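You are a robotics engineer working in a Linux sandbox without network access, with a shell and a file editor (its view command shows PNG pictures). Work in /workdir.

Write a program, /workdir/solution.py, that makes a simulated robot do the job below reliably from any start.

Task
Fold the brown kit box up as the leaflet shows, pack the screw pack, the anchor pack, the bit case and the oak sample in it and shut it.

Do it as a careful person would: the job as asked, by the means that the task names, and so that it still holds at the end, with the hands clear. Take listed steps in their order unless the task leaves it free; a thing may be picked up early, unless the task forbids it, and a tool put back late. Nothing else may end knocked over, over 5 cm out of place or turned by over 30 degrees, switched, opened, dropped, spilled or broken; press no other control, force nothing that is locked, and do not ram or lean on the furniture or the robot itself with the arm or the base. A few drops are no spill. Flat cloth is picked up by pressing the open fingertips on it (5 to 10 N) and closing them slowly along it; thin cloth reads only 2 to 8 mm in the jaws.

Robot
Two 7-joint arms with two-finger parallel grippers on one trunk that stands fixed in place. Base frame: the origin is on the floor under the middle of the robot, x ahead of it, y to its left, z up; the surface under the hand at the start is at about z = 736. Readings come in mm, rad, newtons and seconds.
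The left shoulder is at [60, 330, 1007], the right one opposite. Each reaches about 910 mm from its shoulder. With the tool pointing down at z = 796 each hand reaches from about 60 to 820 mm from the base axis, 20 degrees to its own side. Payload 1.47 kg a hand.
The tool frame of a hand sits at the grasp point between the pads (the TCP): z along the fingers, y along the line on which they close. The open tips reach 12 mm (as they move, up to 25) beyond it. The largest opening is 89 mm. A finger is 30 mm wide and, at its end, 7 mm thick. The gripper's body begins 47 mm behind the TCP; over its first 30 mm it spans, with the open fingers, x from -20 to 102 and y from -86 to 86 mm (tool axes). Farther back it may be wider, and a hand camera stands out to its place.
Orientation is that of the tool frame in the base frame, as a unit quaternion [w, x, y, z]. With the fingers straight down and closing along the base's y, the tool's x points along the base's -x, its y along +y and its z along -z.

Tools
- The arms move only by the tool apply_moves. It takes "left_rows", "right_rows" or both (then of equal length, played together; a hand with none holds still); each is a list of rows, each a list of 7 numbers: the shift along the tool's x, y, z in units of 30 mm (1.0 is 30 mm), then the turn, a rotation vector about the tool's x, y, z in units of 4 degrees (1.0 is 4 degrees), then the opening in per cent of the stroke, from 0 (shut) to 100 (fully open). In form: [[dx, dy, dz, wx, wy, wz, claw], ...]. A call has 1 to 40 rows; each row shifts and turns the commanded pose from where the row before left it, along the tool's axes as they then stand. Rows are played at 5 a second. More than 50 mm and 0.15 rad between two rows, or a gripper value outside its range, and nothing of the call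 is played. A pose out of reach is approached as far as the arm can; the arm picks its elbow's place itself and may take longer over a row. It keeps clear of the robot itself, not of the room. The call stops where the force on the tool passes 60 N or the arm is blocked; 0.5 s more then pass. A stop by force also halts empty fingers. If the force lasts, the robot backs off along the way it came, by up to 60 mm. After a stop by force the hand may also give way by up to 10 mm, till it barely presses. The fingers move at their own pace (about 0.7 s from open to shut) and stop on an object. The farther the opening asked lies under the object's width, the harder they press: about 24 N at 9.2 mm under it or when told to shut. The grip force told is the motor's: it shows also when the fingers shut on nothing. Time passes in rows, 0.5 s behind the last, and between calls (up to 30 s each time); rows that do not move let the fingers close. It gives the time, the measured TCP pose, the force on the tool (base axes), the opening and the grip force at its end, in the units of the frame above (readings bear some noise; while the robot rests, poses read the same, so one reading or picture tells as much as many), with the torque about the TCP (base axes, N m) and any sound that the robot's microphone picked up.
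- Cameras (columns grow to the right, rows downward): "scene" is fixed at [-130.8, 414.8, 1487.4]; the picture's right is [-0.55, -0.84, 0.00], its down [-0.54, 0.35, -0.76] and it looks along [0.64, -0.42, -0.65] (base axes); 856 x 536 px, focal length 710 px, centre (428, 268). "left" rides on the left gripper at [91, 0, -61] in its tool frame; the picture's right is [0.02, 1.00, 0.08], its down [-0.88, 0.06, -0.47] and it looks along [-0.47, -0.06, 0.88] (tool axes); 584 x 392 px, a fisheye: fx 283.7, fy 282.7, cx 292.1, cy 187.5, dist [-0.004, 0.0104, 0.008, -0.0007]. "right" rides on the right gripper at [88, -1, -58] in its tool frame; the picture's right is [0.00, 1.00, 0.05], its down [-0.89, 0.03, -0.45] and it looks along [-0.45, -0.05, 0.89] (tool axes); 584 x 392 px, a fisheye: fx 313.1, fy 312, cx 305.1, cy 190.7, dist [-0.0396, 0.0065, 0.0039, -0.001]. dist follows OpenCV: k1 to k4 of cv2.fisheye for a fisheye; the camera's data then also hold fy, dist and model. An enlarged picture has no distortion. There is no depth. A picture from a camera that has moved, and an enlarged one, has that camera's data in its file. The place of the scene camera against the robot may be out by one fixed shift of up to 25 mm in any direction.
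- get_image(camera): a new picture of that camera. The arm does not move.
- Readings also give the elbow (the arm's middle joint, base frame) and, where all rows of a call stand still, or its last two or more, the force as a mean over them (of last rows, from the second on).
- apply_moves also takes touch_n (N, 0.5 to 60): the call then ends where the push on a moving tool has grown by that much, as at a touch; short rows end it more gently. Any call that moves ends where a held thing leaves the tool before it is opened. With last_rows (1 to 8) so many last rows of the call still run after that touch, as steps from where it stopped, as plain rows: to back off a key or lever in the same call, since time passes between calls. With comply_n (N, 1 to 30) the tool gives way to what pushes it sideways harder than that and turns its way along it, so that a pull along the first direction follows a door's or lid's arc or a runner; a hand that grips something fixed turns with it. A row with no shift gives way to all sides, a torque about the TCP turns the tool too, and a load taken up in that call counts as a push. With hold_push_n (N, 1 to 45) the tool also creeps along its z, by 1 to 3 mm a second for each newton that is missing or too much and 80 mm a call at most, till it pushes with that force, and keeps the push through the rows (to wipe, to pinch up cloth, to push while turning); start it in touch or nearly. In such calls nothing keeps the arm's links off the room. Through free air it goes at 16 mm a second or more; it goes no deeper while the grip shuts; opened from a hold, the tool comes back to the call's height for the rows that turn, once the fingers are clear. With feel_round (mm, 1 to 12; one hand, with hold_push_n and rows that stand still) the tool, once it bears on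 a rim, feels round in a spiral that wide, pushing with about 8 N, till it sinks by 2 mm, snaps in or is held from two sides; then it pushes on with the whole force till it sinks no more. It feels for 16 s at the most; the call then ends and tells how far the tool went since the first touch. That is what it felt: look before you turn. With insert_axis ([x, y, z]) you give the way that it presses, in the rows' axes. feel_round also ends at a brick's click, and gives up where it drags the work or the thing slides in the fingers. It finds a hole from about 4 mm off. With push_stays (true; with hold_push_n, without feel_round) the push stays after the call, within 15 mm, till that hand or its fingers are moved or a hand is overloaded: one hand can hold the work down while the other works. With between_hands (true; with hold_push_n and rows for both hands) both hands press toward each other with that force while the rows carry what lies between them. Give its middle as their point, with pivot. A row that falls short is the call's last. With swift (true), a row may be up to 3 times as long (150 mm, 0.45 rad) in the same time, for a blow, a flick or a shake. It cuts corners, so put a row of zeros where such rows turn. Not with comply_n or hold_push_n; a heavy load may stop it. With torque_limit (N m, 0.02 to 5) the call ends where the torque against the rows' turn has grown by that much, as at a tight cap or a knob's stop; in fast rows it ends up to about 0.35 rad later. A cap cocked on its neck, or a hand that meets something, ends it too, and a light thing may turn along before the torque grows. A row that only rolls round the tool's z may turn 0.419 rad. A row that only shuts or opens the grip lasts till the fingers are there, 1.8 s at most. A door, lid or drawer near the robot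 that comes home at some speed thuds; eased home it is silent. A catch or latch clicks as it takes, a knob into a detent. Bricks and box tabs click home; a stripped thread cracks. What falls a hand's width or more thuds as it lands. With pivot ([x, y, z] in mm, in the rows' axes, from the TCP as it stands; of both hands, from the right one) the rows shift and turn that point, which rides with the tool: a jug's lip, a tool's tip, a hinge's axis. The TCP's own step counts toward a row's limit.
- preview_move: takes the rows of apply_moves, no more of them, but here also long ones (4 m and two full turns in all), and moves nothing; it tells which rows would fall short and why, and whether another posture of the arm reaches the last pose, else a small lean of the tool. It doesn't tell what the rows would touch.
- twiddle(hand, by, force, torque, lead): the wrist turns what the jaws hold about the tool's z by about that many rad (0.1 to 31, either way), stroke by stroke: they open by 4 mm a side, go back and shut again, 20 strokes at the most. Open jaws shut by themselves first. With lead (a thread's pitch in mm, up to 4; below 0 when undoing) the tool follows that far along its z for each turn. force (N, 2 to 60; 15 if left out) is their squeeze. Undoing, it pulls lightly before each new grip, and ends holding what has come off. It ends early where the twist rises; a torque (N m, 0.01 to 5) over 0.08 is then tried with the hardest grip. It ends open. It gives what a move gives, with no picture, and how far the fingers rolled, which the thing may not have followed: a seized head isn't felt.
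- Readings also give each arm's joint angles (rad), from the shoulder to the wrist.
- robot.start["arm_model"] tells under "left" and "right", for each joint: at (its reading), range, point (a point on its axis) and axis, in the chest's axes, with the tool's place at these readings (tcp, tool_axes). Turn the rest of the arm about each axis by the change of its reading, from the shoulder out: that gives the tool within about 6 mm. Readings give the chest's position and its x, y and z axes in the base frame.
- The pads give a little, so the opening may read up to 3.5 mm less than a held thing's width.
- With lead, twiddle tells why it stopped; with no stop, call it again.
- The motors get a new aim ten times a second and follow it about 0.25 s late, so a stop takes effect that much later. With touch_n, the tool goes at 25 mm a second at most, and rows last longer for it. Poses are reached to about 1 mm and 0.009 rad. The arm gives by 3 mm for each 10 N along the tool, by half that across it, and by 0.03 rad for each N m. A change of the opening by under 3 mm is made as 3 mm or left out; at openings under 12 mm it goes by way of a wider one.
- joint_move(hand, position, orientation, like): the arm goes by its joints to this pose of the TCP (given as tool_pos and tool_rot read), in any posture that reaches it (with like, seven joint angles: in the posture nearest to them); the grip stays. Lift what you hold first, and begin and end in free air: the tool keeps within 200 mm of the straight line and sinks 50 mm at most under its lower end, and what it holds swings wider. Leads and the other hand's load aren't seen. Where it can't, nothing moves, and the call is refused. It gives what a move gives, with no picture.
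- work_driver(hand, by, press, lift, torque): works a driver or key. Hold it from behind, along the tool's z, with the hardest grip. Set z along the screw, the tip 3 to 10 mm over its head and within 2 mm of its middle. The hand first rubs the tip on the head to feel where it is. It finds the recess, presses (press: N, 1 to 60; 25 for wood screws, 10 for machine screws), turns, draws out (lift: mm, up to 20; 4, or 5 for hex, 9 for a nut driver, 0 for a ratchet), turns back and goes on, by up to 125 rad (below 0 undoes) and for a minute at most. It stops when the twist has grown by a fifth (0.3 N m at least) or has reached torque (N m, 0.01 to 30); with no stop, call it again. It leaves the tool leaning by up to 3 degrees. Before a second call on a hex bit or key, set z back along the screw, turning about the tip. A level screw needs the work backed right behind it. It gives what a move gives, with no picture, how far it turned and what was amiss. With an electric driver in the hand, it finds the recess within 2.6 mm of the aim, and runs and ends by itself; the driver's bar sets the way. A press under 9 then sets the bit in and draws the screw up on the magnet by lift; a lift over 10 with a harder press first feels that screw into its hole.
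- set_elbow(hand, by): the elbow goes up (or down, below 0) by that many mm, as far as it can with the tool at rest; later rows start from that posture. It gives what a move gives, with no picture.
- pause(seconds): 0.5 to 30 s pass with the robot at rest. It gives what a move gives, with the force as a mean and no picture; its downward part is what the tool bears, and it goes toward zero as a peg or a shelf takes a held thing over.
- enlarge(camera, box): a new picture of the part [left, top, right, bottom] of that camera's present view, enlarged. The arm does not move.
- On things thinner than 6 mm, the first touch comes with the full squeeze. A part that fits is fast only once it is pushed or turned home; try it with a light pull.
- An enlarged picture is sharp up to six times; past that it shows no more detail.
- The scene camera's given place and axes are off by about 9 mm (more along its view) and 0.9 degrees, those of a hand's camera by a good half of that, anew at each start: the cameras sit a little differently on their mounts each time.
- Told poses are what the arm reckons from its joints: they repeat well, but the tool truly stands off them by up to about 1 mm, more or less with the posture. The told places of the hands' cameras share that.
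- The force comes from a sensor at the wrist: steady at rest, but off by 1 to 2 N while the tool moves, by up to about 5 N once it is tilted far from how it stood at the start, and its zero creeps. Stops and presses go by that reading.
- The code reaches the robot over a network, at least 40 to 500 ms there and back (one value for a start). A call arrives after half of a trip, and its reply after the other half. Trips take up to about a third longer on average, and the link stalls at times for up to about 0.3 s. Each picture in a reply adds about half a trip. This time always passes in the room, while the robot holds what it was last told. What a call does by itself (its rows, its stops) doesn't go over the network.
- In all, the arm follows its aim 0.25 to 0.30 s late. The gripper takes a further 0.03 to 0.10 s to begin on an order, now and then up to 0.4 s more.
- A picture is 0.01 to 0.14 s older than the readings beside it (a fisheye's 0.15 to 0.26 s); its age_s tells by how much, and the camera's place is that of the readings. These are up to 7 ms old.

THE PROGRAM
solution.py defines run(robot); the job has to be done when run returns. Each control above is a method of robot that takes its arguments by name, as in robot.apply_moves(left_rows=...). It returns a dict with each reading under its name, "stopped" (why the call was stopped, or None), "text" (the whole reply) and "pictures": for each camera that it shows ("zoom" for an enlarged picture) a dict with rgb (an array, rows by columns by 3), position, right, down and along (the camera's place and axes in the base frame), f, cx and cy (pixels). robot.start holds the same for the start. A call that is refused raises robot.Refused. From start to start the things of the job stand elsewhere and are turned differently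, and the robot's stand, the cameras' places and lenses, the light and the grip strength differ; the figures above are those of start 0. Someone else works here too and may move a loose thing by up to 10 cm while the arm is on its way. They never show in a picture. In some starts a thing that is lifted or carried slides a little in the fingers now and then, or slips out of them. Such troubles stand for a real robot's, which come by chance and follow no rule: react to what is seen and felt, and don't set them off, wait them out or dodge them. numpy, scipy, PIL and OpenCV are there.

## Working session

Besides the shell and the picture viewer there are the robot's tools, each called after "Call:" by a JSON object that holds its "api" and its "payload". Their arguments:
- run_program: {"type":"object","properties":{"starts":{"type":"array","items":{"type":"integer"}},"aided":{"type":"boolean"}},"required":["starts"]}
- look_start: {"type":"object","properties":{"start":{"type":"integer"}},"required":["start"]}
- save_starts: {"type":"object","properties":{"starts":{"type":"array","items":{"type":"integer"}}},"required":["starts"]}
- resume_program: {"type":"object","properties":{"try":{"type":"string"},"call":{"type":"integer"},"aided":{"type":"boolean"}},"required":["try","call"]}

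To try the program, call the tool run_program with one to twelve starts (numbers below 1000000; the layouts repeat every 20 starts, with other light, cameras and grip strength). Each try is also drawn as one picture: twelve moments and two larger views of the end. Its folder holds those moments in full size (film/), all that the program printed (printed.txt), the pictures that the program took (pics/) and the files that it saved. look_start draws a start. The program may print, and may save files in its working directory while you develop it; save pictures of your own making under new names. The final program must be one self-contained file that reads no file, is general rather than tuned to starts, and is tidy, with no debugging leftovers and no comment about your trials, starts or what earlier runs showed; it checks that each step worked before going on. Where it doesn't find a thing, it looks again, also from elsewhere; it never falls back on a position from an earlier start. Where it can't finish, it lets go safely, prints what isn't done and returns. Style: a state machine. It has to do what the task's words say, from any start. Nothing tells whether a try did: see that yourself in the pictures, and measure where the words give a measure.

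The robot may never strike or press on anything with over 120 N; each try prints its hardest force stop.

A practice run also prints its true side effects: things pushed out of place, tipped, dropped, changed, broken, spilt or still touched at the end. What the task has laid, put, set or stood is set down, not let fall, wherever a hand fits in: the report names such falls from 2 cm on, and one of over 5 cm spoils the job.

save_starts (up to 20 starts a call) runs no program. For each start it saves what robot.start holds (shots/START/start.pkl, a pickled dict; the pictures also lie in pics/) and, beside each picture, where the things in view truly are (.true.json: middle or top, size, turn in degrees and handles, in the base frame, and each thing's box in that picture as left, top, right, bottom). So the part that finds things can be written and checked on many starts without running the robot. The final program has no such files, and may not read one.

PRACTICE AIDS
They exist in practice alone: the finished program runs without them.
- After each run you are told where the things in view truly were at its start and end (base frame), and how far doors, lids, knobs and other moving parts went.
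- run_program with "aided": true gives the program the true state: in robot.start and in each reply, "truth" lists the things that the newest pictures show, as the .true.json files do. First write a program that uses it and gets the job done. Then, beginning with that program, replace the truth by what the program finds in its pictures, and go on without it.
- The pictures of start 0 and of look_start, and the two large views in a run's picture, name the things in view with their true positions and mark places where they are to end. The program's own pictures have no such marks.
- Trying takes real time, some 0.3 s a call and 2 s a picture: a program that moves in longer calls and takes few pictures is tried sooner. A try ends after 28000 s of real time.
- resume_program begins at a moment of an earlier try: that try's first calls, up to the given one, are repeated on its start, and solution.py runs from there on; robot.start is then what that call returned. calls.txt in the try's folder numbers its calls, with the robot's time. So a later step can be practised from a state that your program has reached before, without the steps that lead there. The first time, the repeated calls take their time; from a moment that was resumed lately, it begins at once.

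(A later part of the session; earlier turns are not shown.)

```bash
cd /workdir && cat src/e_job.py src/z_run.py
```

```text
# ---------------------------------------------------------------- the job

EARS = [('ear', s, e) for e in SIDES for s in SIDES]
PLACE_DOUBT = {'x': 15, 'y': 15, 'yaw': 5}


class Wall:
    """A wall that is raised about its crease by the pad of a hand's outer finger."""

    def __init__(self, hand, crease, away, camera):
        self.hand, self.crease, self.away, self.camera = hand, crease, away, camera

    def pad(self, out, up, lean=6, claw=100):
        tip = self.crease + self.away * out + Z * up
        return tool_at(tip, pointing(self.camera, self.away * lean), claw, self.away)

    def behind(self, point, angle, lean=8):
        """The pad against the outer face of a panel that passes through this point at this angle."""
        return self.pad(point[0] + CARD / 2 * sin(angle), point[1] + CARD / 2 * (1 - cos(angle)), lean)

    def on(self, angle, radius, lean=8):
        return self.behind(polar(angle, radius), angle, lean)

    def follow(self, points):
        """Goals that take the pad, from where it is, along the path of these points."""
        return self.hand.shifted(*[self.away * out + Z * up for out, up in np.subtract(points[1:], points[0])])

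    def pad_distance(self):
        return (self.hand.tip(self.away) - self.crease) @ self.away

    def pry(self, path):
        """Push on the edge of the flat wall and lift it by friction, so that it springs back to just off the table."""
        hand, edge = self.hand, path[0][0]
        hand.travel(self.pad(edge + 6, 80))
        hand.move(self.pad(edge + 6, 7), step=35)
        for force in (11, 13, 15, 17):
            free = hand.force
            hand.touch(hand.tip(self.away)[2] + 5, step=2)
            inward = -6 * self.away - Z * (0.7 - (hand.force - free)[2] / 3)
            hand.push(-self.away, force, *hand.shifted(inward / 2, inward), wait=6)
            edge = self.pad_distance()
            hand.move(*self.follow(path), wait=5)
            lifted = norm(hand.force - free) > 2
            hand.move(self.pad(edge + 16, path[-1][1]), self.pad(edge + 16, 8), self.pad(edge + 7, 4), step=25)
            if lifted:
                return
        raise Trouble('the edge of the card did not lift')


def polar(angle, radius):
    return radius * np.array([cos(angle), sin(angle)])


class Bench:
    """What is known of the table and what lies on it, and the means of looking at the box and holding it."""

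    def __init__(self, robot):
        self.link = Link(robot)
        self.box = self.table = self.holder = None
        self.hands = [Hand(self.link, name, self.site) for name in ('left', 'right')]
        self.front_hand, self.back_hand = self.hands
        self.far = -X
        self.things = {}

    def site(self):
        return self.box.frame if self.box else Frame()

    def end(self, hand):
        """The way from the box's middle to this hand's own end of it."""
        return -Y if hand is self.front_hand else Y

    def together(self, paths, **options):
        self.link.move({hand: hand.placed(goals) for hand, goals in paths.items()}, **options)

    def note(self, values):
        self.box = self.box.changed(values)

    def look_with_both(self, x, y, spread, z, camera, lean):
        """Pictures from both hands, which stand mirrored about y; the arguments are the left hand's, in the room."""
        goals = {hand: [tool_at((x, y + hand.side * spread, z), pointing(*np.multiply((camera, lean), (1, hand.side))))]
                 for hand in self.hands}
        self.link.move(goals, step=40, swing=8, wait=3)
        for hand in self.hands:
            hand.raise_elbow()
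        return [self.link.look(hand.name) for hand in self.hands]

    def note_things(self, views):
        sightings = sorted((found for view in views for found in spot_things(view, self.box)), key=lambda found: found[0])
        self.things.update({thing.name: thing for _, thing in sightings})

    def lookout(self, hand, x=0, height=150):
        end = self.end(hand)
        return tool_at(self.far * x + end * 125 + Z * height, pointing(end, end * 8))

    def locate(self, hand, *folds):
        """Look at the box with this hand, and update its place and the angles of the named folds."""
        views, guess = [], self.box
        standing = [name for name in (('side', 1), ('side', -1), *EARS) if 5 < guess[name] and guess['inner'] < 45]
        doubts = {**PLACE_DOUBT, **{name: 6 for name in (*standing, *folds)}}
        for x, height in ((0, 150), (-70, 200), (40, 170)):
            hand.travel(self.lookout(hand, x, height), wait=2)
            views.append(self.link.look(hand.name))
            guess = climb(guess, views, {'x': 24, 'y': 24, 'yaw': 6, **{name: 20 for name in folds}})
            box, share, spread = fit(guess, views, doubts, (10, 6, 4, 3))
            if share > 0.45 and max(spread['x'], spread['y']) < 1:
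                self.box = box
                return views
        raise Trouble('the box was not seen as expected')

    def other(self, hand):
        return self.back_hand if hand is self.front_hand else self.front_hand

    def drag(self, needs):
        """Slide the blank, lightly held between a pad at either end, until its place meets the needs."""
        for _ in range(3):
            place = choose_place(self.box, self.table, needs)
            if place is self.box:
                return
            self.let_go()
            ends = {}
            for hand, panel in ((self.front_hand, 'inner'), (self.back_hand, 'flap')):
                y = self.box.panels()[panel][1][0 if panel == 'inner' else 1, 1]
                spots = np.array([(x, y, 0) for x in ((0, -15, 15) if panel == 'inner' else (0, -30, 30, -55, 55))])
                finger = [self.box.frame.out(spots + self.end(hand) * 10)]
                room = np.minimum(self.table.clearance(finger), 30) + np.minimum(self.table.margin(finger), 20) / 4
                ends[hand] = Wall(hand, spots[np.argmax(room)], self.end(hand), self.far)
            self.together({hand: [end.pad(6, 90)] for hand, end in ends.items()}, step=40, swing=8)
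            for hand in ends:
                hand.raise_elbow()
            self.together({hand: [end.pad(6, 8)] for hand, end in ends.items()}, step=30)
            heights = {hand: hand.tip(end.away)[2] + 0.4 if hand.touch(13, step=2) else 0.5 for hand, end in ends.items()}
            shift = self.box.frame.into(place.frame.origin)
            stages = [Frame(shift * t, turn(Z, t * (place['yaw'] - self.box['yaw']))) for t in np.linspace(0, 1, 9)]
            way = [(stages[0], 6), *[(stage, -2.5) for stage in stages], (stages[-1], 5)]
            self.together({hand: [Goal(stage * end.pad(out, heights[hand]).frame) for stage, out in way]
                           for hand, end in ends.items()}, step=10)
            self.box = place
            self.together({hand: hand.shifted(Z * 100) for hand in ends}, step=30)
            self.together({hand: [self.lookout(hand)] for hand in ends}, step=40, swing=8)
            self.back_hand.raise_elbow()
            self.locate(self.front_hand)

    def hold(self, hand):
        """Press the floor of the box on the table with this hand's open fingers."""
        if self.holder is hand:
            return
        self.let_go()
        end = self.end(hand)
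        spot, lean, claw = (40, 25, 80) if hand is self.front_hand else (self.box['d'] / 2 - 32, 33, 70)
        above, near = [tool_at(end * spot + Z * z, pointing(end, end * lean), claw) for z in (85, 20)]
        hand.travel(above)
        hand.move(near, step=35)
        if not hand.touch(25, step=4):
            raise Trouble('the floor of the box was not felt')
        hand.push(-Z, 30, wait=6, push_stays=True)
        self.holder = hand
        self.locate(self.other(hand))

    def let_go(self):
        if self.holder:
            self.holder.travel(*self.holder.shifted(Z * 20, Z * 100), self.lookout(self.holder))
        self.holder = None


class Job(Bench):
    """The states of the job.  Each returns when its result is confirmed, or raises Trouble."""

    def survey(self):
        table_z, self.box = 740, None
        for hand in self.hands:
            hand.jump(tool_at((450, 50 + hand.side * 230, table_z + 270), pointing((0, hand.side))).frame)
        views = self.look_with_both(450, 50, 230, table_z + 270, (0, 1), (0, 0))
        views += self.look_with_both(510, 50, 220, table_z + 220, (1, 0), (-22, 0))
        mounts = [self.link.mounts[hand.name] for hand in self.hands]
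        doubts = {**PLACE_DOUBT, 'z': 15, 'w': 15, 'd': 15, 'h': 5}
        box = fit(spot_blank(views, table_z), views, doubts, (16, 16, 10, 6, 4), mounts)[0]
        x, y, z = box.frame.out(Y * 60)
        views += self.look_with_both(min(x, 560), y, 150, z + 130, (0, 1), (0, 10))
        box, share, _ = fit(box, views, doubts, (8, 5, 3, 3), mounts)
        if share < 0.45:
            raise Trouble('the flat box was not found')
        self.box = box
        self.far = X * np.sign(cos(box['yaw']))
        self.front_hand, self.back_hand = self.hands[::-int(self.far[0])]

        hand = self.front_hand
        hand.move(*[tool_at((0, -40, z), pointing(-Y)) for z in (60, 14)], step=30)
        if not hand.touch(22, step=2):
            raise Trouble('the flat box was not felt')
        felt = box.changed({'z': box['z'] + hand.tip()[2] - CARD})
        hand.travel(*hand.shifted(Z * 30), self.lookout(hand))
        self.box = fit(felt, views, {**doubts, 'z': 0.2}, (4, 3, 3), mounts)[0]
        self.note_things(views)
        self.table = TableMap(views, self.box, self.things.values())

    def fold_side(self, away):
        w, _, h = self.box.size
        hand, name = self.front_hand, ('side', int(away[0]))
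        wall = Wall(hand, away * w / 2 - Y * 30, away, -Y)
        edge = away[0] * (w / 2 + h)
        self.drag(Needs([(hand, wall.pad(h + 16, 80))], [(edge, y, 50) for y in (-50, 0)], [(edge + away[0] * 10, -30, 25)]))
        self.hold(self.back_hand)
        if self.box[name] < 10:
            wall.pry([polar(a, h) for a in (0, 4, 9, 15, 21, 28, 35, 41)])
            free = hand.force
            hand.push(-away, 6, wait=7)
            wall.crease += away * (wall.pad_distance() - (h - 3))
            hand.push(-away, 6, *wall.follow([polar(a, h) for a in (14, 20, 27, 34, 41, 49, 57, 65)]), step=10)
        else:
            hand.travel(wall.pad(h + 10, 80), wall.pad(h + 10, 5))
            free = hand.force
            hand.move(wall.pad(h - 8, 5), *[wall.on(a, h - 10) for a in (20, 40, 60)], step=10)
        hand.move(wall.on(80, h - 10), *[wall.on(a, h - 12) for a in (95, 110, 122, 132)], step=12)
        hand.move(wall.on(134, h - 12), wait=25)
        resisted = norm(hand.force - free) > 1.2
        hand.move(wall.on(110, h - 10), wall.on(80, h - 10), wall.pad(35, h - 5), wall.pad(35, 80))
        if not resisted:
            raise Trouble('a side wall did not fold')
        self.note({name: 78})
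        self.locate(hand)

    def fold_far_side(self):
        self.fold_side(self.far)

    def fold_near_side(self):
        self.fold_side(-self.far)

    def fold_ears(self, hand, angle, wait, rest):
        w, d, h = self.box.size
        end = self.end(hand)

        def behind(s, a, radius=36, z=15):
            along, normal = end * cos(a) - s * X * sin(a), end * sin(a) + s * X * cos(a)
            crease = s * X * (w / 2 + 1) + end * (d / 2 - 3)
            tip = crease + radius * along + normal * (CARD / 2 + np.abs(normal) @ (5, 14, 0)) + Z * (z + 7 * max(0, sin(a)))
            return tool_at(tip, pointing(end, 10 * (X * normal[0] + end)))

        self.drag(Needs([(hand, behind(s, -40, 40, 75)) for s in SIDES],
                        [(self.far[0] * (w / 2 + 40), e * (d / 2 + 35), 45) for e in SIDES] + [(0, -d / 2 - 2 * h - 15, 35)]))
        self.hold(self.other(hand))
        ears = [('ear', s, int(end[1])) for s in SIDES]
        for s, ear in zip(SIDES, ears):
            if self.box[ear] < rest - 25:
                hand.move(behind(s, -40, 40, 75), behind(s, -40, 40), step=40)
                hand.move(*[behind(s, a) for a in (*range(-20, 60, 20), *range(60, angle, 15), angle)], step=15, wait=wait)
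                hand.move(*[behind(s, a) for a in (110, 85, 60)], behind(s, 60, z=80))
                self.note({ear: rest})
        self.locate(hand, *ears)
        if min(self.box[ear] for ear in ears) < rest - 25:
            raise Trouble('an ear did not stay folded in')

    def fold_back_ears(self):
        self.fold_ears(self.back_hand, 162, 15, 88)

    def fold_front_ears(self):
        self.fold_ears(self.front_hand, 115, 0, 60)

    def front_wall(self):
        return Wall(self.front_hand, -Y * self.box['d'] / 2, -Y, self.far)

    def crease_inner_wall(self):
        """Fold the inner wall over the flat front wall once, so that it later rolls without bending that wall."""
        self.hold(self.back_hand)
        hand, wall, h = self.front_hand, self.front_wall(), self.box['h']

        def edge(*angles):
            return [polar(a, h) + polar(a + fold, h + 3) for a, fold in angles]

        def behind(a, fold):
            return wall.behind(polar(a, h) + polar(a + fold, h - 11.5), a + fold, 6)

        wall.pry(edge((0, 0), (0.5, 1), (2, 3), (4, 6), (7, 10), (11, 15), (15, 20), (19, 25), (22, 30), (24, 35)))
        free = hand.force
        hand.push(Y, 6, *hand.shifted(-2 * Z), wait=7)
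        hand.move(*wall.follow(edge((4, 4), (7, 10), (11, 17), (14, 25), (16, 35), (17, 45), (17, 57), (17, 70))))
        hand.move(behind(3, 88), step=8)
        hand.move(behind(8, 105), behind(18, 115), behind(27, 120), step=10, wait=8)
        resisted = norm(hand.force - free) > 2
        hand.move(behind(18, 100), behind(10, 70), wall.pad(h + 45, 40), step=15)
        if not resisted:
            raise Trouble('the inner wall did not fold')
        self.note({'front': 10, 'top': 57})

    def roll_front_wall(self):
        self.hold(self.back_hand)
        hand, wall, h = self.front_hand, self.front_wall(), self.box['h']

        def fork(a, fold, below=12, beyond=h - 14.5):
            """One pad on the front wall's outer face, `below` its top, and the other on the inner wall, `beyond` it."""
            outer = polar(a, h - below) + polar(a - 90, CARD / 2)
            inner = polar(a, h) + polar(a + min(fold, 90), 6) + polar(a + fold, beyond - 6) + polar(a + fold - 90, CARD / 2)
            span = (inner - outer) * (-1, 1)
            return wall.pad(outer[0], outer[1] + CARD / 2, bearing(span), norm(span) / STROKE)

        hand.move(wall.pad(h + 45, 20, 20), wall.pad(h + 10, 3, 40), step=15)
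        hand.move(wall.pad(h - 3, 3, 40), wall.pad(h - 9, 6, 40), wall.on(20, h - 10, 40), step=5)
        hand.move(*[wall.on(a, h - 12.5, lean) for a, lean in ((35, 40), (50, 45), (65, 52), (80, 56))], step=10)
        for a, fold in ((80, 62), (80, 75), (80, 85), (80, 92), (80, 97), (70, 102), (80, 97), (86, 92), (90, 88), (90, 97)):
            hand.move(fork(a, fold), step=6, swing=4)
        for fold, below in ((110, 13), (125, 19), (140, 25), (150, 30), (160, 32)):
            hand.move(fork(90, fold, below * (h - 11.5) / 38, h - 11.5), step=6, swing=4)
        for lean, claw in ((-6, 32), (-14, 38), (-14, 33), (-10, 24), (-6, 18), (-2, 12), (1, 11)):
            hand.move(wall.pad(CARD / 2 + sin(max(0, -lean)) * (h - 12), 14, lean, claw), step=6, swing=4)
        rolled = hand.width < 13
        hand.jaws(40)
        hand.move(*hand.shifted(Z * 70))
        if not rolled:
            raise Trouble('the inner wall did not roll down')
        self.note({name: 90 for name in ('front', 'top', 'inner', *[n for s in SIDES for n in (('side', s), ('ear', s, -1))])})

    def lock_tabs(self):
        _, d, h = self.box.size
        hand = self.front_hand
        hand.move(*[tool_at((0, WALL_TOP - d / 2, h + z), pointing(self.far)) for z in (35, 12)])
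        if not hand.touch(20):
            raise Trouble('the top of the front wall was not felt')
        hand.push(-Z, 22, wait=6)
        hand.move(*hand.shifted(Z * 45))
        if self.link.clicks < 2:
            raise Trouble('the tabs did not click into their slots')

    def withdraw(self):
        """Open both hands and lift them clear."""
        for hand in self.hands:
            hand.move(*hand.shifted(Z * max(0, 130 - hand.tip()[2])), step=25)
        self.holder = None


STATES = [
    (Job.survey, 'finding the box'),
    (Job.fold_far_side, 'folding the far side wall'),
    (Job.fold_near_side, 'folding the near side wall'),
    (Job.fold_back_ears, 'folding the back ears'),
    (Job.fold_front_ears, 'folding the front ears'),
    (Job.crease_inner_wall, 'creasing the inner wall'),
    (Job.roll_front_wall, 'rolling the front wall'),
    (Job.lock_tabs, 'locking the tabs'),
]
ATTEMPTS = 3


def run(robot):
    job, state, failures = Job(robot), 0, Counter()
    while state < len(STATES):
        try:
            STATES[state][0](job)
            state += 1
        except Trouble as trouble:
            failures[state] += 1
            job.withdraw()
            if failures[state] == ATTEMPTS:
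                print(f'Stopped, because {trouble}. Not done: {", ".join(words for _, words in STATES[state:])}.')
                return
```

```bash
cd /workdir && cat src/c_vision.py
```

```text
# ---------------------------------------------------------------- seeing

DARK = 70


class View:
    """One picture.  `mount` corrects its camera's told place: a turn (rad) and a shift, in the camera's axes."""

    def __init__(self, camera, picture, mount):
        self.camera, self.lens, self.mount = camera, picture, mount
        self.told = Frame(picture['position'], np.column_stack([picture[k] for k in ('right', 'down', 'along')]))
        self.rgb = np.asarray(picture['rgb'], np.float32)
        soft = cv2.GaussianBlur(self.rgb, (0, 0), 0.7) + 12
        self.log = np.log(soft)
        self.light = soft.max(axis=2)

    @property
    def frame(self):
        return self.told * Frame(self.mount[3:], cv2.Rodrigues(self.mount[:3])[0])

    def tone(self, hue):
        return self.log @ hue.astype(np.float32)

    def project(self, points):
        lens = self.lens
        x, y, z = np.moveaxis(self.frame.into(points), -1, 0)
        if lens.get('model') == 'fisheye':
            r = np.hypot(x, y) + 1e-9
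            angle = np.minimum(np.arctan2(r, z), 1.7)
            scale = angle * np.polyval([*lens['dist'][::-1], 1], angle ** 2) / r
        else:
            scale = 1 / np.maximum(z, 20)
        return np.stack([lens['cx'] + lens['f'] * x * scale, lens['cy'] + lens.get('fy', lens['f']) * y * scale], -1)

    def shows(self, pixels, margin=3):
        rows, columns = self.light.shape
        inside = np.all((pixels > margin) & (pixels < np.array([columns, rows]) - 1 - margin), axis=-1)
        off_centre = np.hypot(pixels[..., 0] - self.lens['cx'], pixels[..., 1] - self.lens['cy'])
        return inside & (off_centre < 0.97 * self.lens['f'])

    def cover(self, outlines):
        """The pixels inside any of these closed outlines in the room."""
        mask = np.zeros(self.light.shape, np.uint8)
        steps = np.arange(8)[None, :, None] / 8
        for corners in outlines:
            rim = corners[:, None] + steps * (np.roll(corners, -1, 0) - corners)[:, None]
            cv2.fillPoly(mask, [np.round(self.project(rim.reshape(-1, 3)) * 8).astype(np.int32)], 1, shift=3)
        return mask

    def level(self, shape):
        """The picture scaled from 0 for the table's hue to 1 for the shape's."""
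        mask, tone = self.cover(shape.faces()), self.tone(shape.hue)
        ring = (grow(mask, 20) > mask) & (self.light > DARK)
        inside = (mask > 0) & (self.light > DARK + 25)
        if ring.sum() < 100 or inside.sum() < 100:
            return np.zeros_like(tone)
        table, own = np.percentile(tone[ring], 25), np.median(tone[inside])
        return np.clip((tone - table) / max(own - table, 0.1), 0, 1).astype(np.float32)


def grow(mask, cells):
    """The mask widened by so many cells, or narrowed if they are negative."""
    return (cv2.dilate if cells > 0 else cv2.erode)(mask.astype(np.uint8), np.ones((2 * abs(cells) + 1,) * 2))


def sample(image, pixels):
    pixels = pixels.astype(np.float32)
    return cv2.remap(image, pixels[..., 0], pixels[..., 1], cv2.INTER_LINEAR, borderMode=cv2.BORDER_REPLICATE)


def edge_points(edges, index, along, face):
    start, end, half = np.moveaxis(edges[index], 1, 0)
    return start + (end - start) * along[:, None] + half * face[:, None]


class Outline:
    """Points on a shape's expected outline in one view, each paired with the edge found near it."""

    def __init__(self, view, shape, search):
        self.view = view
        edges = shape.edges()
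        lengths = np.linalg.norm(edges[:, 1] - edges[:, 0], axis=1)
        spots = [(i, (k + 1) / (n + 1)) for i, n in enumerate((lengths / 6 - 0.5).astype(int)) for k in range(n)]
        index, along = np.array([i for i, _ in spots]), np.array([t for _, t in spots])
        mask = view.cover(shape.faces())

        middle = edge_points(edges, index, along, 0 * along)
        pixels = view.project(middle)
        normal = (view.project(edge_points(edges, index, along + 0.01, 0 * along)) - pixels)[:, ::-1] * (1, -1)
        normal /= np.linalg.norm(normal, axis=1, keepdims=True) + 1e-9

        def across(image, offsets):
            return sample(image, pixels[:, None] + normal[:, None] * np.asarray(offsets, float)[None, :, None])

        normal[across(mask, [5])[:, 0] > across(mask, [-5])[:, 0]] *= -1
        face = np.sign(np.sum((view.project(edge_points(edges, index, along, 0 * along + 1)) - pixels) * normal, axis=1))
        # The cut edge of card that lies on the table is dark, so there only the top face's edge shows.
        face[(edges[index, 2, 2] > 0.45 * CARD) & (middle[:, 2] < shape['z'] + 2 * CARD)] = 1
        pixels = view.project(edge_points(edges, index, along, face))
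        usable = view.shows(pixels, 6) & across(mask, [-2, -4]).all(1) & ~across(mask, [4, 6, 8]).any(1)
        self.expected = int(usable.sum())

        offsets = np.arange(-search - 4, search + 4.1, 0.5)
        level = view.level(shape)
        profile = across(level, offsets)
        sums = np.cumsum(profile, axis=1)
        inner, outer = (sums[:, 7:-9] - sums[:, 1:-15]) / 6, (sums[:, 15:-1] - sums[:, 9:-7]) / 6
        best = np.argmax(inner - outer - 0.1 * np.abs(offsets[8:-8]) / search, axis=1)
        rows = np.arange(len(best))
        usable &= (inner[rows, best] > 0.7) & ((inner - outer)[rows, best] > 0.35)
        light = across(view.light, offsets)
        usable &= light[rows, best + 16] > 0.4 * light[rows, best]

        near = best[:, None] + np.arange(1, 14)
        colours = across(view.rgb, offsets)[rows[:, None], near]
        change = np.maximum(np.diff(np.linalg.norm(colours - colours[:, :1], axis=2), axis=1), 1e-3) ** 3
        shift = np.sum(change * (offsets[near[:, 1:]] - 0.25), axis=1) / change.sum(axis=1)
        self.spots = index[usable], along[usable], face[usable]
        self.normal = normal[usable]
        self.found = (pixels + normal * shift[:, None])[usable]

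    def misses(self, edges):
        return np.sum((self.view.project(edge_points(edges, *self.spots)) - self.found) * self.normal, axis=1)


MOUNT_DOUBT = np.array([0.01, 0.01, 0.01, 4, 4, 8])


def fit(shape, views, doubts, searches, mounts=()):
    """Adjust the values named in `doubts` (and the given camera mounts, in place) to the edges in the views.

    Returns the shape, the share of the expected outline that fits, and how uncertain each value still is."""
    names = list(doubts)
    prior = np.array([shape[n] for n in names] + [0] * 6 * len(mounts))
    doubt = np.array([doubts[n] for n in names] + list(MOUNT_DOUBT) * len(mounts), float)
    state = np.concatenate([prior[:len(names)], *mounts])

    def adopt(values):
        for i, mount in enumerate(mounts):
            mount[:] = values[len(names) + 6 * i:][:6]
        return shape.changed(dict(zip(names, values)))

    def misses(values):
        edges = adopt(values).edges()
        return np.concatenate([outline.misses(edges) for outline in outlines])

    for search in searches:
        outlines = [Outline(view, adopt(state), search) for view in views]
        miss = misses(state)
        slope = np.column_stack([(misses(state + nudge) - miss) / 0.01 for nudge in np.diag(doubt) * 0.01])
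        step = np.zeros(len(state))
        for scale in (search, search / 2, search / 4, search / 4):
            weight = 1 / (1 + ((miss + slope @ step) / scale) ** 2) ** 2 / max(1, search / 3) ** 2
            stiffness = slope.T @ (slope * weight[:, None]) + np.eye(len(state))
            step = np.linalg.solve(stiffness, (prior - state) / doubt - slope.T @ (weight * miss))
        state = state + step * doubt
    share = np.sum(np.abs(misses(state)) < 1.5) / max(1, sum(outline.expected for outline in outlines))
    spread = np.sqrt(np.diag(np.linalg.inv(stiffness))) * doubt
    return adopt(state), share, dict(zip(names, spread))


def overlap_with(views, shape):
    """A function that tells how well a shape like this one covers what has its hue in the views."""
    gains = [(view.level(shape) - 0.6) * (view.light > DARK) for view in views]
    return lambda other: sum(float(gain[view.cover(other.faces()) > 0].sum()) for view, gain in zip(views, gains))


def climb(shape, views, steps):
    """Change the named values, in ever smaller steps, for as long as the shape covers more of its hue."""
    overlap = overlap_with(views, shape)
    best = overlap(shape)
    for scale in (1, 1, 1, 1, 0.5, 0.5, 0.25, 0.25):
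        for name, step in steps.items():
            for other in [shape.changed({name: shape[name] + way * step * scale}) for way in SIDES]:
                score = overlap(other)
                if score > best + 10:
                    shape, best = other, score
    return shape


class TopView:
    """A level grid in the room, on which pictures are laid out as seen from above."""

    def __init__(self, low, high, z, pitch):
        self.low, self.pitch = np.array(low, float), pitch
        x, y = np.meshgrid(*[np.arange(a, b, pitch) for a, b in zip(low, high)])
        self.points = np.dstack([x, y, np.full(x.shape, z)])

    def lay(self, view, image):
        """The image on the grid, and where the view has a clear sight of the grid."""
        pixels = view.project(self.points)
        return sample(image, pixels), view.shows(pixels) & (sample(view.light, pixels) > DARK)

    def cell(self, points):
        return (np.asarray(points)[..., :2] - self.low) / self.pitch

    def place(self, cells):
        return np.asarray(cells) * self.pitch + self.low

    def cover(self, outlines):
        mask = np.zeros(self.points.shape[:2], np.uint8)
        for corners in outlines:
            cv2.fillPoly(mask, [np.round(self.cell(corners)).astype(np.int32)], 1)
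        return mask

    def tint(self, view, box):
        """How each cell's hue (red over green, green over blue) differs from the table's, and where that is seen."""
        hues, seen = self.lay(view, cv2.blur(-np.diff(view.log, axis=2), (3, 3)))
        seen &= self.lay(view, grow(view.cover(box.faces()), 3))[0] == 0
        table = hues[seen & np.all(np.abs(self.points[..., :2] - (540, 50)) < (130, 520), axis=2)]
        if len(table) < 200:
            return hues, seen & False
        usual = np.median(table, axis=0)
        for _ in range(4):
            usual = np.average(table, axis=0, weights=np.exp(-np.sum((table - usual) ** 2, axis=1) / 0.005) + 1e-9)
        return hues - usual, seen


TYPICAL_SIZE = {'w': 210.0, 'd': 155.0, 'h': 49.0}


def spot_blank(views, table_z):
    """A first guess of where the flat blank lies: where its shape is warm in hue and its surroundings are cold."""
    grid = TopView((-50, -700), (1050, 800), table_z, 5)
    total, count = 0, 1e-6
    for view in views:
        warmth, seen = grid.lay(view, view.tone(Box.hue))
        if seen.sum() > 500:
            cold, warm = np.percentile(warmth[seen], (10, 96))
            total, count = total + seen * (np.clip((warmth - cold) / max(warm - cold, 0.2), 0, 1) - 0.5), count + seen
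    picture = (total / count).astype(np.float32)
    around = TopView((-400, -400), (401, 401), table_z, grid.pitch)
    best = -np.inf, None
    for yaw in range(0, 360, 3):
        box = Box({**TYPICAL_SIZE, 'yaw': yaw, 'z': table_z})
        shape = around.cover(box.faces())
        pattern = 2.0 * shape - grow(shape, 4) - 0.7 * grow(shape, -5)
        _, score, _, cell = cv2.minMaxLoc(cv2.filter2D(picture, -1, pattern, borderType=cv2.BORDER_CONSTANT))
        if score > best[0]:
            best = score, box.changed(dict(zip('xy', grid.place(cell))))
    return best[1]


def spot_things(view, box):
    """The things that lie on the table in this view, each with a score of how well it is seen."""
    grid = TopView((200, -650), (1000, 800), box['z'] + 12, 2)
    tint, seen = grid.tint(view, box)
    strength = np.linalg.norm(tint, axis=2)
    found = []
    for mask in (tint.sum(axis=2) > 0.3, tint.sum(axis=2) < -0.15):
        mask = grow(grow(grow(mask & seen, 3), -5), 2)
        for contour in cv2.findContours(mask, cv2.RETR_EXTERNAL, cv2.CHAIN_APPROX_SIMPLE)[0]:
            middle, sides, yaw = cv2.minAreaRect(contour)
            width, length = np.sort(sides) * grid.pitch
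            if not (20 < width < 90 and 45 < length < 160):
                continue
            blob = cv2.drawContours(np.zeros_like(mask), [contour], 0, 1, -1) > 0
            ring = (grow(blob, 10) > grow(blob, 4)) & seen
            if ring.sum() < 50 or np.mean(strength[ring] < 0.09) < 0.5:
                continue
            hue = bearing(tint[blob & (strength >= np.percentile(strength[blob], 40))].mean(axis=0))
            for name, (usual_length, usual_width, _, (low, high)) in THINGS.items():
                if low <= hue < high:
                    guess = Thing(name, {**dict(zip('xy', grid.place(middle))), 'z': box['z'], 'length': usual_length,
                                         'width': usual_width, 'yaw': yaw + 90 * (sides[0] < sides[1])})
                    thing, share, spread = fit(guess, [view], {'x': 10, 'y': 10, 'yaw': 20, 'length': 5, 'width': 3},
                                               (8, 6, 4, 3))
                    if share > 0.45 and abs(thing['length'] / usual_length - 1) + abs(thing['width'] / usual_width - 1) < 0.4:
                        found.append((share / (spread['x'] + spread['y']), thing))
    return found


class TableMap:
    """Where the table is, and how far each place on it is from anything that stands there except the box."""

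    def __init__(self, views, box, things):
        self.grid = grid = TopView((100, -650), (1000, 800), box['z'], 4)
        bare, count = 0, 0
        for view in views:
            tint, seen = grid.tint(view, box)
            bare, count = bare + (seen & (np.linalg.norm(cv2.blur(tint, (3, 3)), axis=2) < 0.06)), count + seen
        bare = grow(grow(bare > 0.3 * count, -2), 2)
        _, labels, stats, middles = cv2.connectedComponentsWithStats(grow(bare, -4))
        large = [i for i in range(1, len(stats)) if stats[i, cv2.CC_STAT_AREA] > 600 and grid.place(middles[i])[0] > 400]
        self.top = np.zeros_like(bare)
        if large:
            hull = cv2.convexHull(cv2.findNonZero(grow(np.isin(labels, large), 5)))
            cv2.fillConvexPoly(self.top, hull, 1)
        free = bare | grow(grid.cover(box.faces()), 3) | (grow(self.top, -6) == 0) & (grid.points[..., 0] < 550)
        self.free = grow(grow(free, 3), -2) & (1 - grid.cover([thing.faces()[0] for thing in things]))

        def depth(mask):
            return cv2.distanceTransform(mask, cv2.DIST_L2, 5) * grid.pitch

        self.clearances, self.margins = depth(self.free) - depth(1 - self.free), depth(self.top) - depth(1 - self.top)

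    def clearance(self, points):
        return sample(self.clearances, self.grid.cell(points))

    def margin(self, points):
        """How far inside the table's edge the points lie."""
        return sample(self.margins, self.grid.cell(points))
```

```bash
cd /workdir && cat dev/hook.py dev/b dev/s dev/mont.py; cat dev/back.py dev/shut.py
```

```text
# ======== DEV HOOK
import sys as _sys, pickle as _pickle, base64 as _b64, zlib as _zlib, traceback as _tb
np.set_printoptions(precision=1, suppress=True, linewidth=250)
_log = open('log.txt', 'w'); _T = {}; _S = dict(n=0, ang={}, job=None)
def LOG(*a): _log.write(re.sub(r'\[ ','[',re.sub(' +', ' ', ' '.join(str(x) for x in a))) + '\n'); _log.flush()
def _short(n): return n if n == 'lid' else ''.join(w[0] for w in n.split())
def _err():
    job, b = _S['job'], _T.get('box')
    if not (job and job.box and b): return ''
    return f"E{job.box.frame.into([*b['centre'][:2], b['foot_top_z'][0]]).round().astype(int)}{wrap(b['yaw'] - job.box['yaw']):.0f}" + (f" t{b['tilt']}" if b['tilt'] else '')
_call = Link.call
def _logged(self, control, **kw):
    try: r = _call(self, control, **kw)
    finally: _S['n'] += 1
    for t in r.get('truth') or []: _T[t['name'].replace('brown kit box', '').strip() or 'box'] = t
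    ang = {_short(n): round(t['now']) for n, t in _T.items() if 'now' in t}
    ch = ' '.join(f'{n}={a}' for n, a in sorted(ang.items()) if abs(a - _S['ang'].get(n, 0)) > 1)
    _S['ang'].update({n: a for n, a in ang.items() if abs(a - _S['ang'].get(n, 0)) > 1})
    f = _sys._getframe(1); who = []
    while f:
        if f.f_code.co_name not in ('move', 'push', 'touch', 'jaws', 'together', 'travel', 'raise_elbow', '<dictcomp>', '<listcomp>', 'look'): who.append(f'{f.f_code.co_name}:{f.f_lineno - f.f_code.co_firstlineno}')
        f = f.f_back
    job = _S['job']; txt = ''
    for h in job.hands:
        if h.name + '_rows' in kw: txt += f" {'F' if h is job.front_hand else 'B'} {h.tip()} f{h.force.round().astype(int)} w{h.width:.0f}" + (f' el{h.elbow_swing * -h.side:.0f}' if abs(h.elbow_swing) > 45 else '')
    if control == 'set_elbow': txt = 'elbow ' + ' '.join(f'{h.elbow_swing * -h.side:.0f}' for h in job.hands)
    rem = [l for l in r['text'].split('\n') if not l.startswith(('time_s', 'left_', 'right_', 'chest', 'left joints', 'right joints')) and 'as was asked' not in l and 'left the tool' not in l] if control == 'apply_moves' else []
    th = ''
    for n in THINGS:
        if n in _T and job.box:
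            t = _T[n]; key = (*t['centre'], t['yaw'], t['tilt'])
            if np.abs(np.subtract(key, _S.get(n, key))).max() > 2: th += f" {n[:3]}{job.box.frame.into(t['centre']).round().astype(int)}{wrap(t['yaw'] - job.box['yaw'], 180):.0f}/{t['tilt']}"; _S[n] = key
            _S.setdefault(n, key)
    LOG(_S['n'], who[0], txt or control, ch, _err(), th, ('REM ' + ' '.join(rem)[:150].replace('; the commanded pose is now the measured one', '')) if rem else '')
    return r
Link.call = _logged
_fit = fit
def fit(shape, views, doubts, searches, mounts=()):
    o = _fit(shape, views, doubts, searches, mounts)
    if isinstance(shape, Box):
        LOG(f'  fit share {o[1]:.2f} sp {max(o[2]["x"], o[2]["y"]):.2f} at', np.array([o[0][k] for k in ('x', 'y', 'yaw')]), ' '.join(f"{k if isinstance(k, str) else k[0][0] + ''.join('+-'[i < 0] for i in k[1:])}={o[0][k]:.0f}" for k in doubts if k not in ('x', 'y', 'yaw')))
        _pickle.dump((shape.values, o[0].values, doubts, [(v.camera, v.lens, v.mount) for v in views], _T), open(f'fit{_S["n"]:03d}.pkl', 'wb'))
    return o
def _save(job, i):
    d = {k: v for k, v in job.__dict__.items() if k not in ('link', 'hands', 'front_hand', 'back_hand', 'holder', 'box', 'table', 'things')}
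    t = job.table and {k: v.astype(np.float16) for k, v in job.table.__dict__.items() if k != 'grid'}
    _pickle.dump((d, job.box and job.box.values, t, {n: x.values for n, x in job.things.items()}, job.link.mounts, job.link.clicks, job.front_hand.name, job.holder and job.holder.name, [h.claw for h in job.hands], _S['n']), open(f'state_{i}.pkl', 'wb'))
def _load(job, blob):
    d, box, t, things, mounts, job.link.clicks, front, holder, claws, _S['n'] = _pickle.loads(_zlib.decompress(_b64.b64decode(blob)))
    job.__dict__.update(d); job.box = Box(box); job.link.mounts = mounts; job.things = {n: Thing(n, v) for n, v in things.items()}
    job.table = TableMap.__new__(TableMap); job.table.__dict__.update({k: v.astype(np.float32) for k, v in t.items()}, grid=TopView((100, -650), (1000, 800), box['z'], 4))
    H = {h.name: h for h in job.hands}; job.front_hand = H[front]; job.back_hand = [h for h in job.hands if h.name != front][0]; job.holder = H.get(holder)
    for h, c in zip(job.hands, claws): h.claw = c
class _Halt(Exception): pass
_Job_init = Job.__init__
def _init(self, robot):
    if 'left_tool_pos' not in robot.start: robot.start.update(robot.pause(seconds=0.5))
    _Job_init(self, robot); _S['job'] = self
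    if _OPT.get('blob'): _load(self, _OPT['blob'])
Job.__init__ = _init
def _wrap(fn):
    def state(job):
        name = fn.__name__
        if _OPT.get('first') and not _S.get('began') and name != _OPT['first']: return
        _S['began'] = True
        _save(job, name); LOG(f'== {name} call {_S["n"]} t {job.link.readings["time_s"]:.0f}', _err(), ' '.join(f'{n}={a}' for n, a in sorted(_S['ang'].items())))
        if name == _OPT.get('stop'): raise _Halt
        try: return fn(job)
        except Trouble as t:
            LOG('!! TROUBLE', name, t)
            if not _OPT.get('retry'):
                for c in ('left', 'right'): job.link.look(c)
                raise _Halt
            raise
    state.__name__ = fn.__name__
    return state
STATES = [(_wrap(s[0]), *s[1:]) for s in STATES]
_run = run
def run(robot):
    try: _run(robot)
    except _Halt: pass
    except Exception: LOG('!! CRASH', _tb.format_exc())
    if _S['job']: _save(_S['job'], 'end'); LOG(f'== END call {_S["n"]} t {_S["job"].link.readings["time_s"]:.0f}', _err(), ' '.join(f'{n}={a}' for n, a in sorted(_S['ang'].items())))
#!/usr/bin/env python3
"""dev/b [final] [retry] [stop=state] [from=RUNDIR:state[:first]]"""
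import sys,glob,base64,zlib,pickle,os
os.chdir('/workdir'); src=''.join(open(f).read() for f in sorted(glob.glob('src/*.py'))); o={}
for a in sys.argv[1:]:
    k,_,v=a.partition('='); o[k]=v or True
if 'from' in o:
    d,st,*fi=o['from'].split(':'); d=glob.glob(f'runs/{d}')[0]; raw=open(f'{d}/state_{st}.pkl','rb').read()
    o['first']=fi[0] if fi else st; o['blob']=base64.b64encode(zlib.compress(raw)).decode(); print('resume',d,'call',pickle.loads(raw)[-1])
if 'final' not in o: src+=f'\n_OPT={o!r}\n'+open('dev/hook.py').read()
open('solution.py','w').write(src); compile(src,'s','exec')
#!/bin/bash
# dev/s [run number] [grep pattern]: summary of every start of a run
cd /workdir; n=${1:-$(ls runs | tail -1 | cut -c1-3)}; [ "$n" = . ] && n=$(ls runs | tail -1 | cut -c1-3)
for d in runs/${n}_*; do echo "# $d"; grep -E "${2:-^!!|^== END|Error|File }" $d/log.txt | cut -c1-${3:-220}; done; date
import sys
from PIL import Image, ImageDraw
out,cols,w,*fs=sys.argv[1:]; cols=int(cols); w=int(w)
ims=[Image.open(f).convert('RGB') for f in fs]
h=max(int(i.height*w/i.width) for i in ims)
M=Image.new('RGB',(cols*w,h*((len(ims)+cols-1)//cols)))
for k,i in enumerate(ims):
    j=i.resize((w,int(i.height*w/i.width)),Image.LANCZOS); ImageDraw.Draw(j).text((3,3),fs[k].split('/')[-1][:-4],fill=(255,0,0)); M.paste(j,((k%cols)*w,(k//cols)*h))
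M.save(out)
X=np.array([1.,0,0]); Y=np.array([0,1.,0])
def tpc(g,p,R,c):
    R=g.B@R; return (g.w(p)-R[:,2]*reach(c*.888),R,c)
def grip_front(g,H):
    h=g.F; R=ori((-1,0)); y=-g.D/2+3.3
    g.go(h,tpc(g,[0,y,H+40],R,45),tpc(g,[0,y,14],R,45),step=25); g.go(h,tpc(g,[0,y,14],R,18)); g.go(h,(None,None,0)); g.rep(h,'grip front')
def tilt(g,a):
    e=np.array([0,-g.D/2-1.5,0]); Q=rot(X,a)
    g.go(g.F,g.tp(e+Q@[0,4.8,15],Q@ori((-1,0))),turn=4); g.rep(g.F,f'tilt {a}')
def backwall(g,H):
    h=g.Bk; D=g.D; L=H+D-10+40
    def at(r,a,l=56): return g.tp([0,D/2+r*cd(a)+4*sd(a),1.5+r*sd(a)-4*cd(a)],ori((-1,0),(0,l)),0)
    g.go(h,*g.by(h,[0,10,30],[0,60,120]),step=30)
    g.go(h,g.tp([0,D/2+L+30,120],ori((-1,0),(0,56)),0),g.tp([0,D/2+L+30,45],ori((-1,0),(0,56)),0),step=40,turn=8)
    tilt(g,20); g.pic(h); g.zoom(g.w([0,100,50]),250)
    g.go(h,at(L-50,15)); g.rep(h,'under')
    tilt(g,0)
    g.go(h,*[at(r,a) for r,a in ((L-50,25),(L-52,35),(L-55,45),(L-60,55))]); g.rep(h,'raised'); g.pic(h); g.zoom(g.w([0,100,50]),250)
    g.go(h,*[at(r,a) for r,a in ((L-100,60),(80,66),(42,72),(42,82))]); g.rep(h,'slid')
    g.go(h,at(42,92),*still(10)); g.rep(h,'up'); g.pic(h); g.zoom(g.w([0,100,50]),250)
    g.go(h,*[at(r,a) for r,a in ((42,75),(80,68),(L-100,62),(L-40,58),(L-35,35),(L+40,35))]); g.rep(h,'free'); g.pic(h); g.zoom(g.w([0,100,50]),250)
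class Lid:
    def __init__(s,g,H,b,l):
        s.g=g; s.o=np.array([0,g.D/2+H*cd(b),1.5+H*sd(b)]); s.a=b+l; s.S=np.array([0,cd(s.a),sd(s.a)]); s.N=np.array([0,-sd(s.a),cd(s.a)]); s.L=g.D-10
    def jaw(s,d,c): return tpc(s.g,s.o+s.S*d,ori((-1,0),(0,90-s.a)),c)
FING=np.array([[x,y*(4.5+z*.06),-z] for x in(-15,15) for y in(-1,1) for z in np.arange(0,44,.5)])
def touching(g,o,u,n,R,r,length):
    # closed fingers behind the plate through o along u, advancing along n; nearest tip corner r from the hinge
    P=FING@R.T; a=P@u; b=P@n; tip=FING[:,2]==0
    k=np.flatnonzero(tip)[np.argmax(b[tip])]; da=r-a[k]
    return g.tp(o+u*da-n*(b[a+da<length].max()+1.5),R,0)
def wing(g,lid,s):
    h=g.F; o=lid.o+lid.S*88+X*s*(g.W/2-4.5)
    def at(t,r,out,own,off=0):
        u=s*X*cd(t)+lid.N*sd(t); n=-s*X*sd(t)+lid.N*cd(t)
        return touching(g,o-n*off,u,n,ori((0,-1),(s*out,-own)),r,40 if r<40 else 999)
    up=lambda w,z:(w[0]+Z*z,*w[1:]); sx=lambda w,x:(w[0]+g.B@X*s*x,*w[1:])
    R=ori((0,-1),(s*14,-22)); e=o+s*X*40-lid.N*24-lid.S*8
    g.go(h,g.tp([s*(g.W/2+55),40,125],R,0),g.tp(e+s*X*20,R,0),step=40); g.rep(h,'wing beside')
    ax=g.axis(h,-s*X)
    g.go(h,g.tp(e+s*X*8,R,0),*still(7),hold_push_n=3,insert_axis=ax); g.rep(h,'wing touch'); g.zoom(g.w([0,100,80]),200)
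    for t0,t1 in ((0,20),(20,40),(40,60)):
        g.go(h,*g.by(h,*[40*(s*X*(cd(t)-cd(t0))+lid.N*(sd(t)-sd(t0))) for t in ((t0+t1)/2,t1)]),step=12); g.rep(h,f'w{t1}')
    g.go(h,at(80,28,12,22),at(100,30,6,22),at(120,30,0,24),step=12); g.rep(h,'w120')
    g.go(h,at(140,30,0,28),at(158,30,0,30),at(175,30,0,30),*still(8),step=12); g.rep(h,'w175'); g.zoom(g.w([0,100,80]),200)
    g.go(h,at(150,30,0,30),at(120,30,0,24),at(90,30,0,18),at(70,60,0,18)); g.rep(h,'wfree')
    g.go(h,g.tp([s*120,20,135],ori((0,-1),(0,-20)),0),step=40)
def slide(g,xy,yaw):
    p,R=g.pose(g.F); l=g.loc(p); Rl=g.B.T@R
    g.O=np.array([*xy,g.O[2]]); g.B=rot(Z,yaw); g.go(g.F,(g.w(l),g.B@Rl),turn=5); g.rep(g.F,'slid')
def flap(g,H):
    h=g.Bk
    def at(b,l,f,c,d=6):
        lid=Lid(g,H,b,l); a=lid.a+f
        return tpc(g,lid.o+lid.S*lid.L+d*np.array([0,cd(a),sd(a)]),ori((-1,0),(0,90-a)),c)
    g.go(h,(None,None,15)); g.go(h,at(47,10,0,15)); g.go(h,(None,None,0)); g.rep(h,'flap pinched')
    for st in ((44,8,25),(40,7,50),(36,6,70),(33,5,88)):
        g.go(h,at(*st,0),step=8); g.rep(h,f'flap {st}')
    g.zoom(g.w([0,100,80]),200)
    g.go(h,at(38,7,65,0),at(42,8,42,0),step=8); g.go(h,(None,None,30)); g.go(h,at(42,8,42,30,70)); g.rep(h,'flap free')
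def lidpt(g,H,b,l,f,s,off=1.5):
    # outer face of the lid (s<=L) or flap (s>L)
    lid=Lid(g,H,b,l)
    if s<=lid.L: return lid.o+lid.S*s-lid.N*off
    a=lid.a+f; return lid.o+lid.S*lid.L+(s-lid.L)*np.array([0,cd(a),sd(a)])-off*np.array([0,-sd(a),cd(a)])
def bfork(g,H,l,r1=7,r2=66):
    P1=np.array([0,g.D/2+1.5,1.5+H-r1]); d=lidpt(g,H,90,l,0,r2)-P1
    return g.pad(P1,ori((-1,0),(0,np.degrees(np.arctan2(d[2],-d[1])))),np.linalg.norm(d)/.888,Y)
def shut(g,H):
    F,B,D=g.F,g.Bk,g.D; L=D-10; look=lambda:g.zoom(g.w([0,20,60]),150)
    RF=ori((-1,0),(0,-56))
    g.go(F,g.tp([0,-D/2-40,90],RF,0),g.tp([0,-D/2-20,35],RF,0),g.tp([0,-D/2-5,35],RF,0),step=30,turn=8); g.rep(F,'backstop')
    RB=ori((-1,0),(0,52))
    def push(b,l,c,off=1.5): return g.pad(lidpt(g,H,b,l,0,66,off),RB,c,-Y)
    g.go(B,g.tp([0,D/2+230,200],ori((-1,0),(0,30)),0),g.tp([0,D/2+210,60],RB,0),step=40,turn=8); g.rep(B,'behind')
    g.go(B,g.tp([0,D/2+110,60],RB,0),push(41,8,0,8),push(60,15,20,7)); g.rep(B,'60'); 
    g.go(B,push(78,30,50,5)); g.pic(F); g.rep(B,'78'); look()
    g.go(B,push(88,45,70,3)); g.rep(B,'88')
    g.go(B,bfork(g,H,55),step=8); g.pic(); g.rep(B,'fork55'); look()
    R=ori((-1,0),(0,-45))
    def ft(l,f,r,off=0): return g.tp(lidpt(g,H,90,l,f,L+r,1.5+off+5*abs(sd(l+f-135))),R,0)
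    g.go(F,g.tp([0,-D/2-45,40],RF,0),g.tp([0,-D/2-45,165],R,0),ft(55,43,28,20),step=30); g.rep(F,'above')
    for l,f,r in ((55,43,28),(55,60,28),(56,80,28),(58,100,26),(60,112,23)):
        g.go(F,ft(l,f,r),step=8); g.rep(F,f'{l,f}')
    look()
    for l,f,r in ((67,112,21),(74,110,20),(80,104,20)):
        g.sync(F); g.sync(B); both(g,*[{F:[ft(l,f,r)],B:[bfork(g,H,l)]}[h] for h in('left','right')],step=6,turn=3); g.rep(F,f'{l,f}'); g.rep(B)
    look()
    g.go(F,*g.by(F,[0,-25,5])); g.rep(F,'off')
    for l in (85,90,92): g.go(B,bfork(g,H,l),step=4); g.rep(B,f'{l}')
    g.go(B,*g.by(B,[0,5,5],[0,40,100])); g.take(g.robot.pause(seconds=5)); g.pic(); g.rep(B,'free'); look(); g.pic(F); g.pic(B)
```

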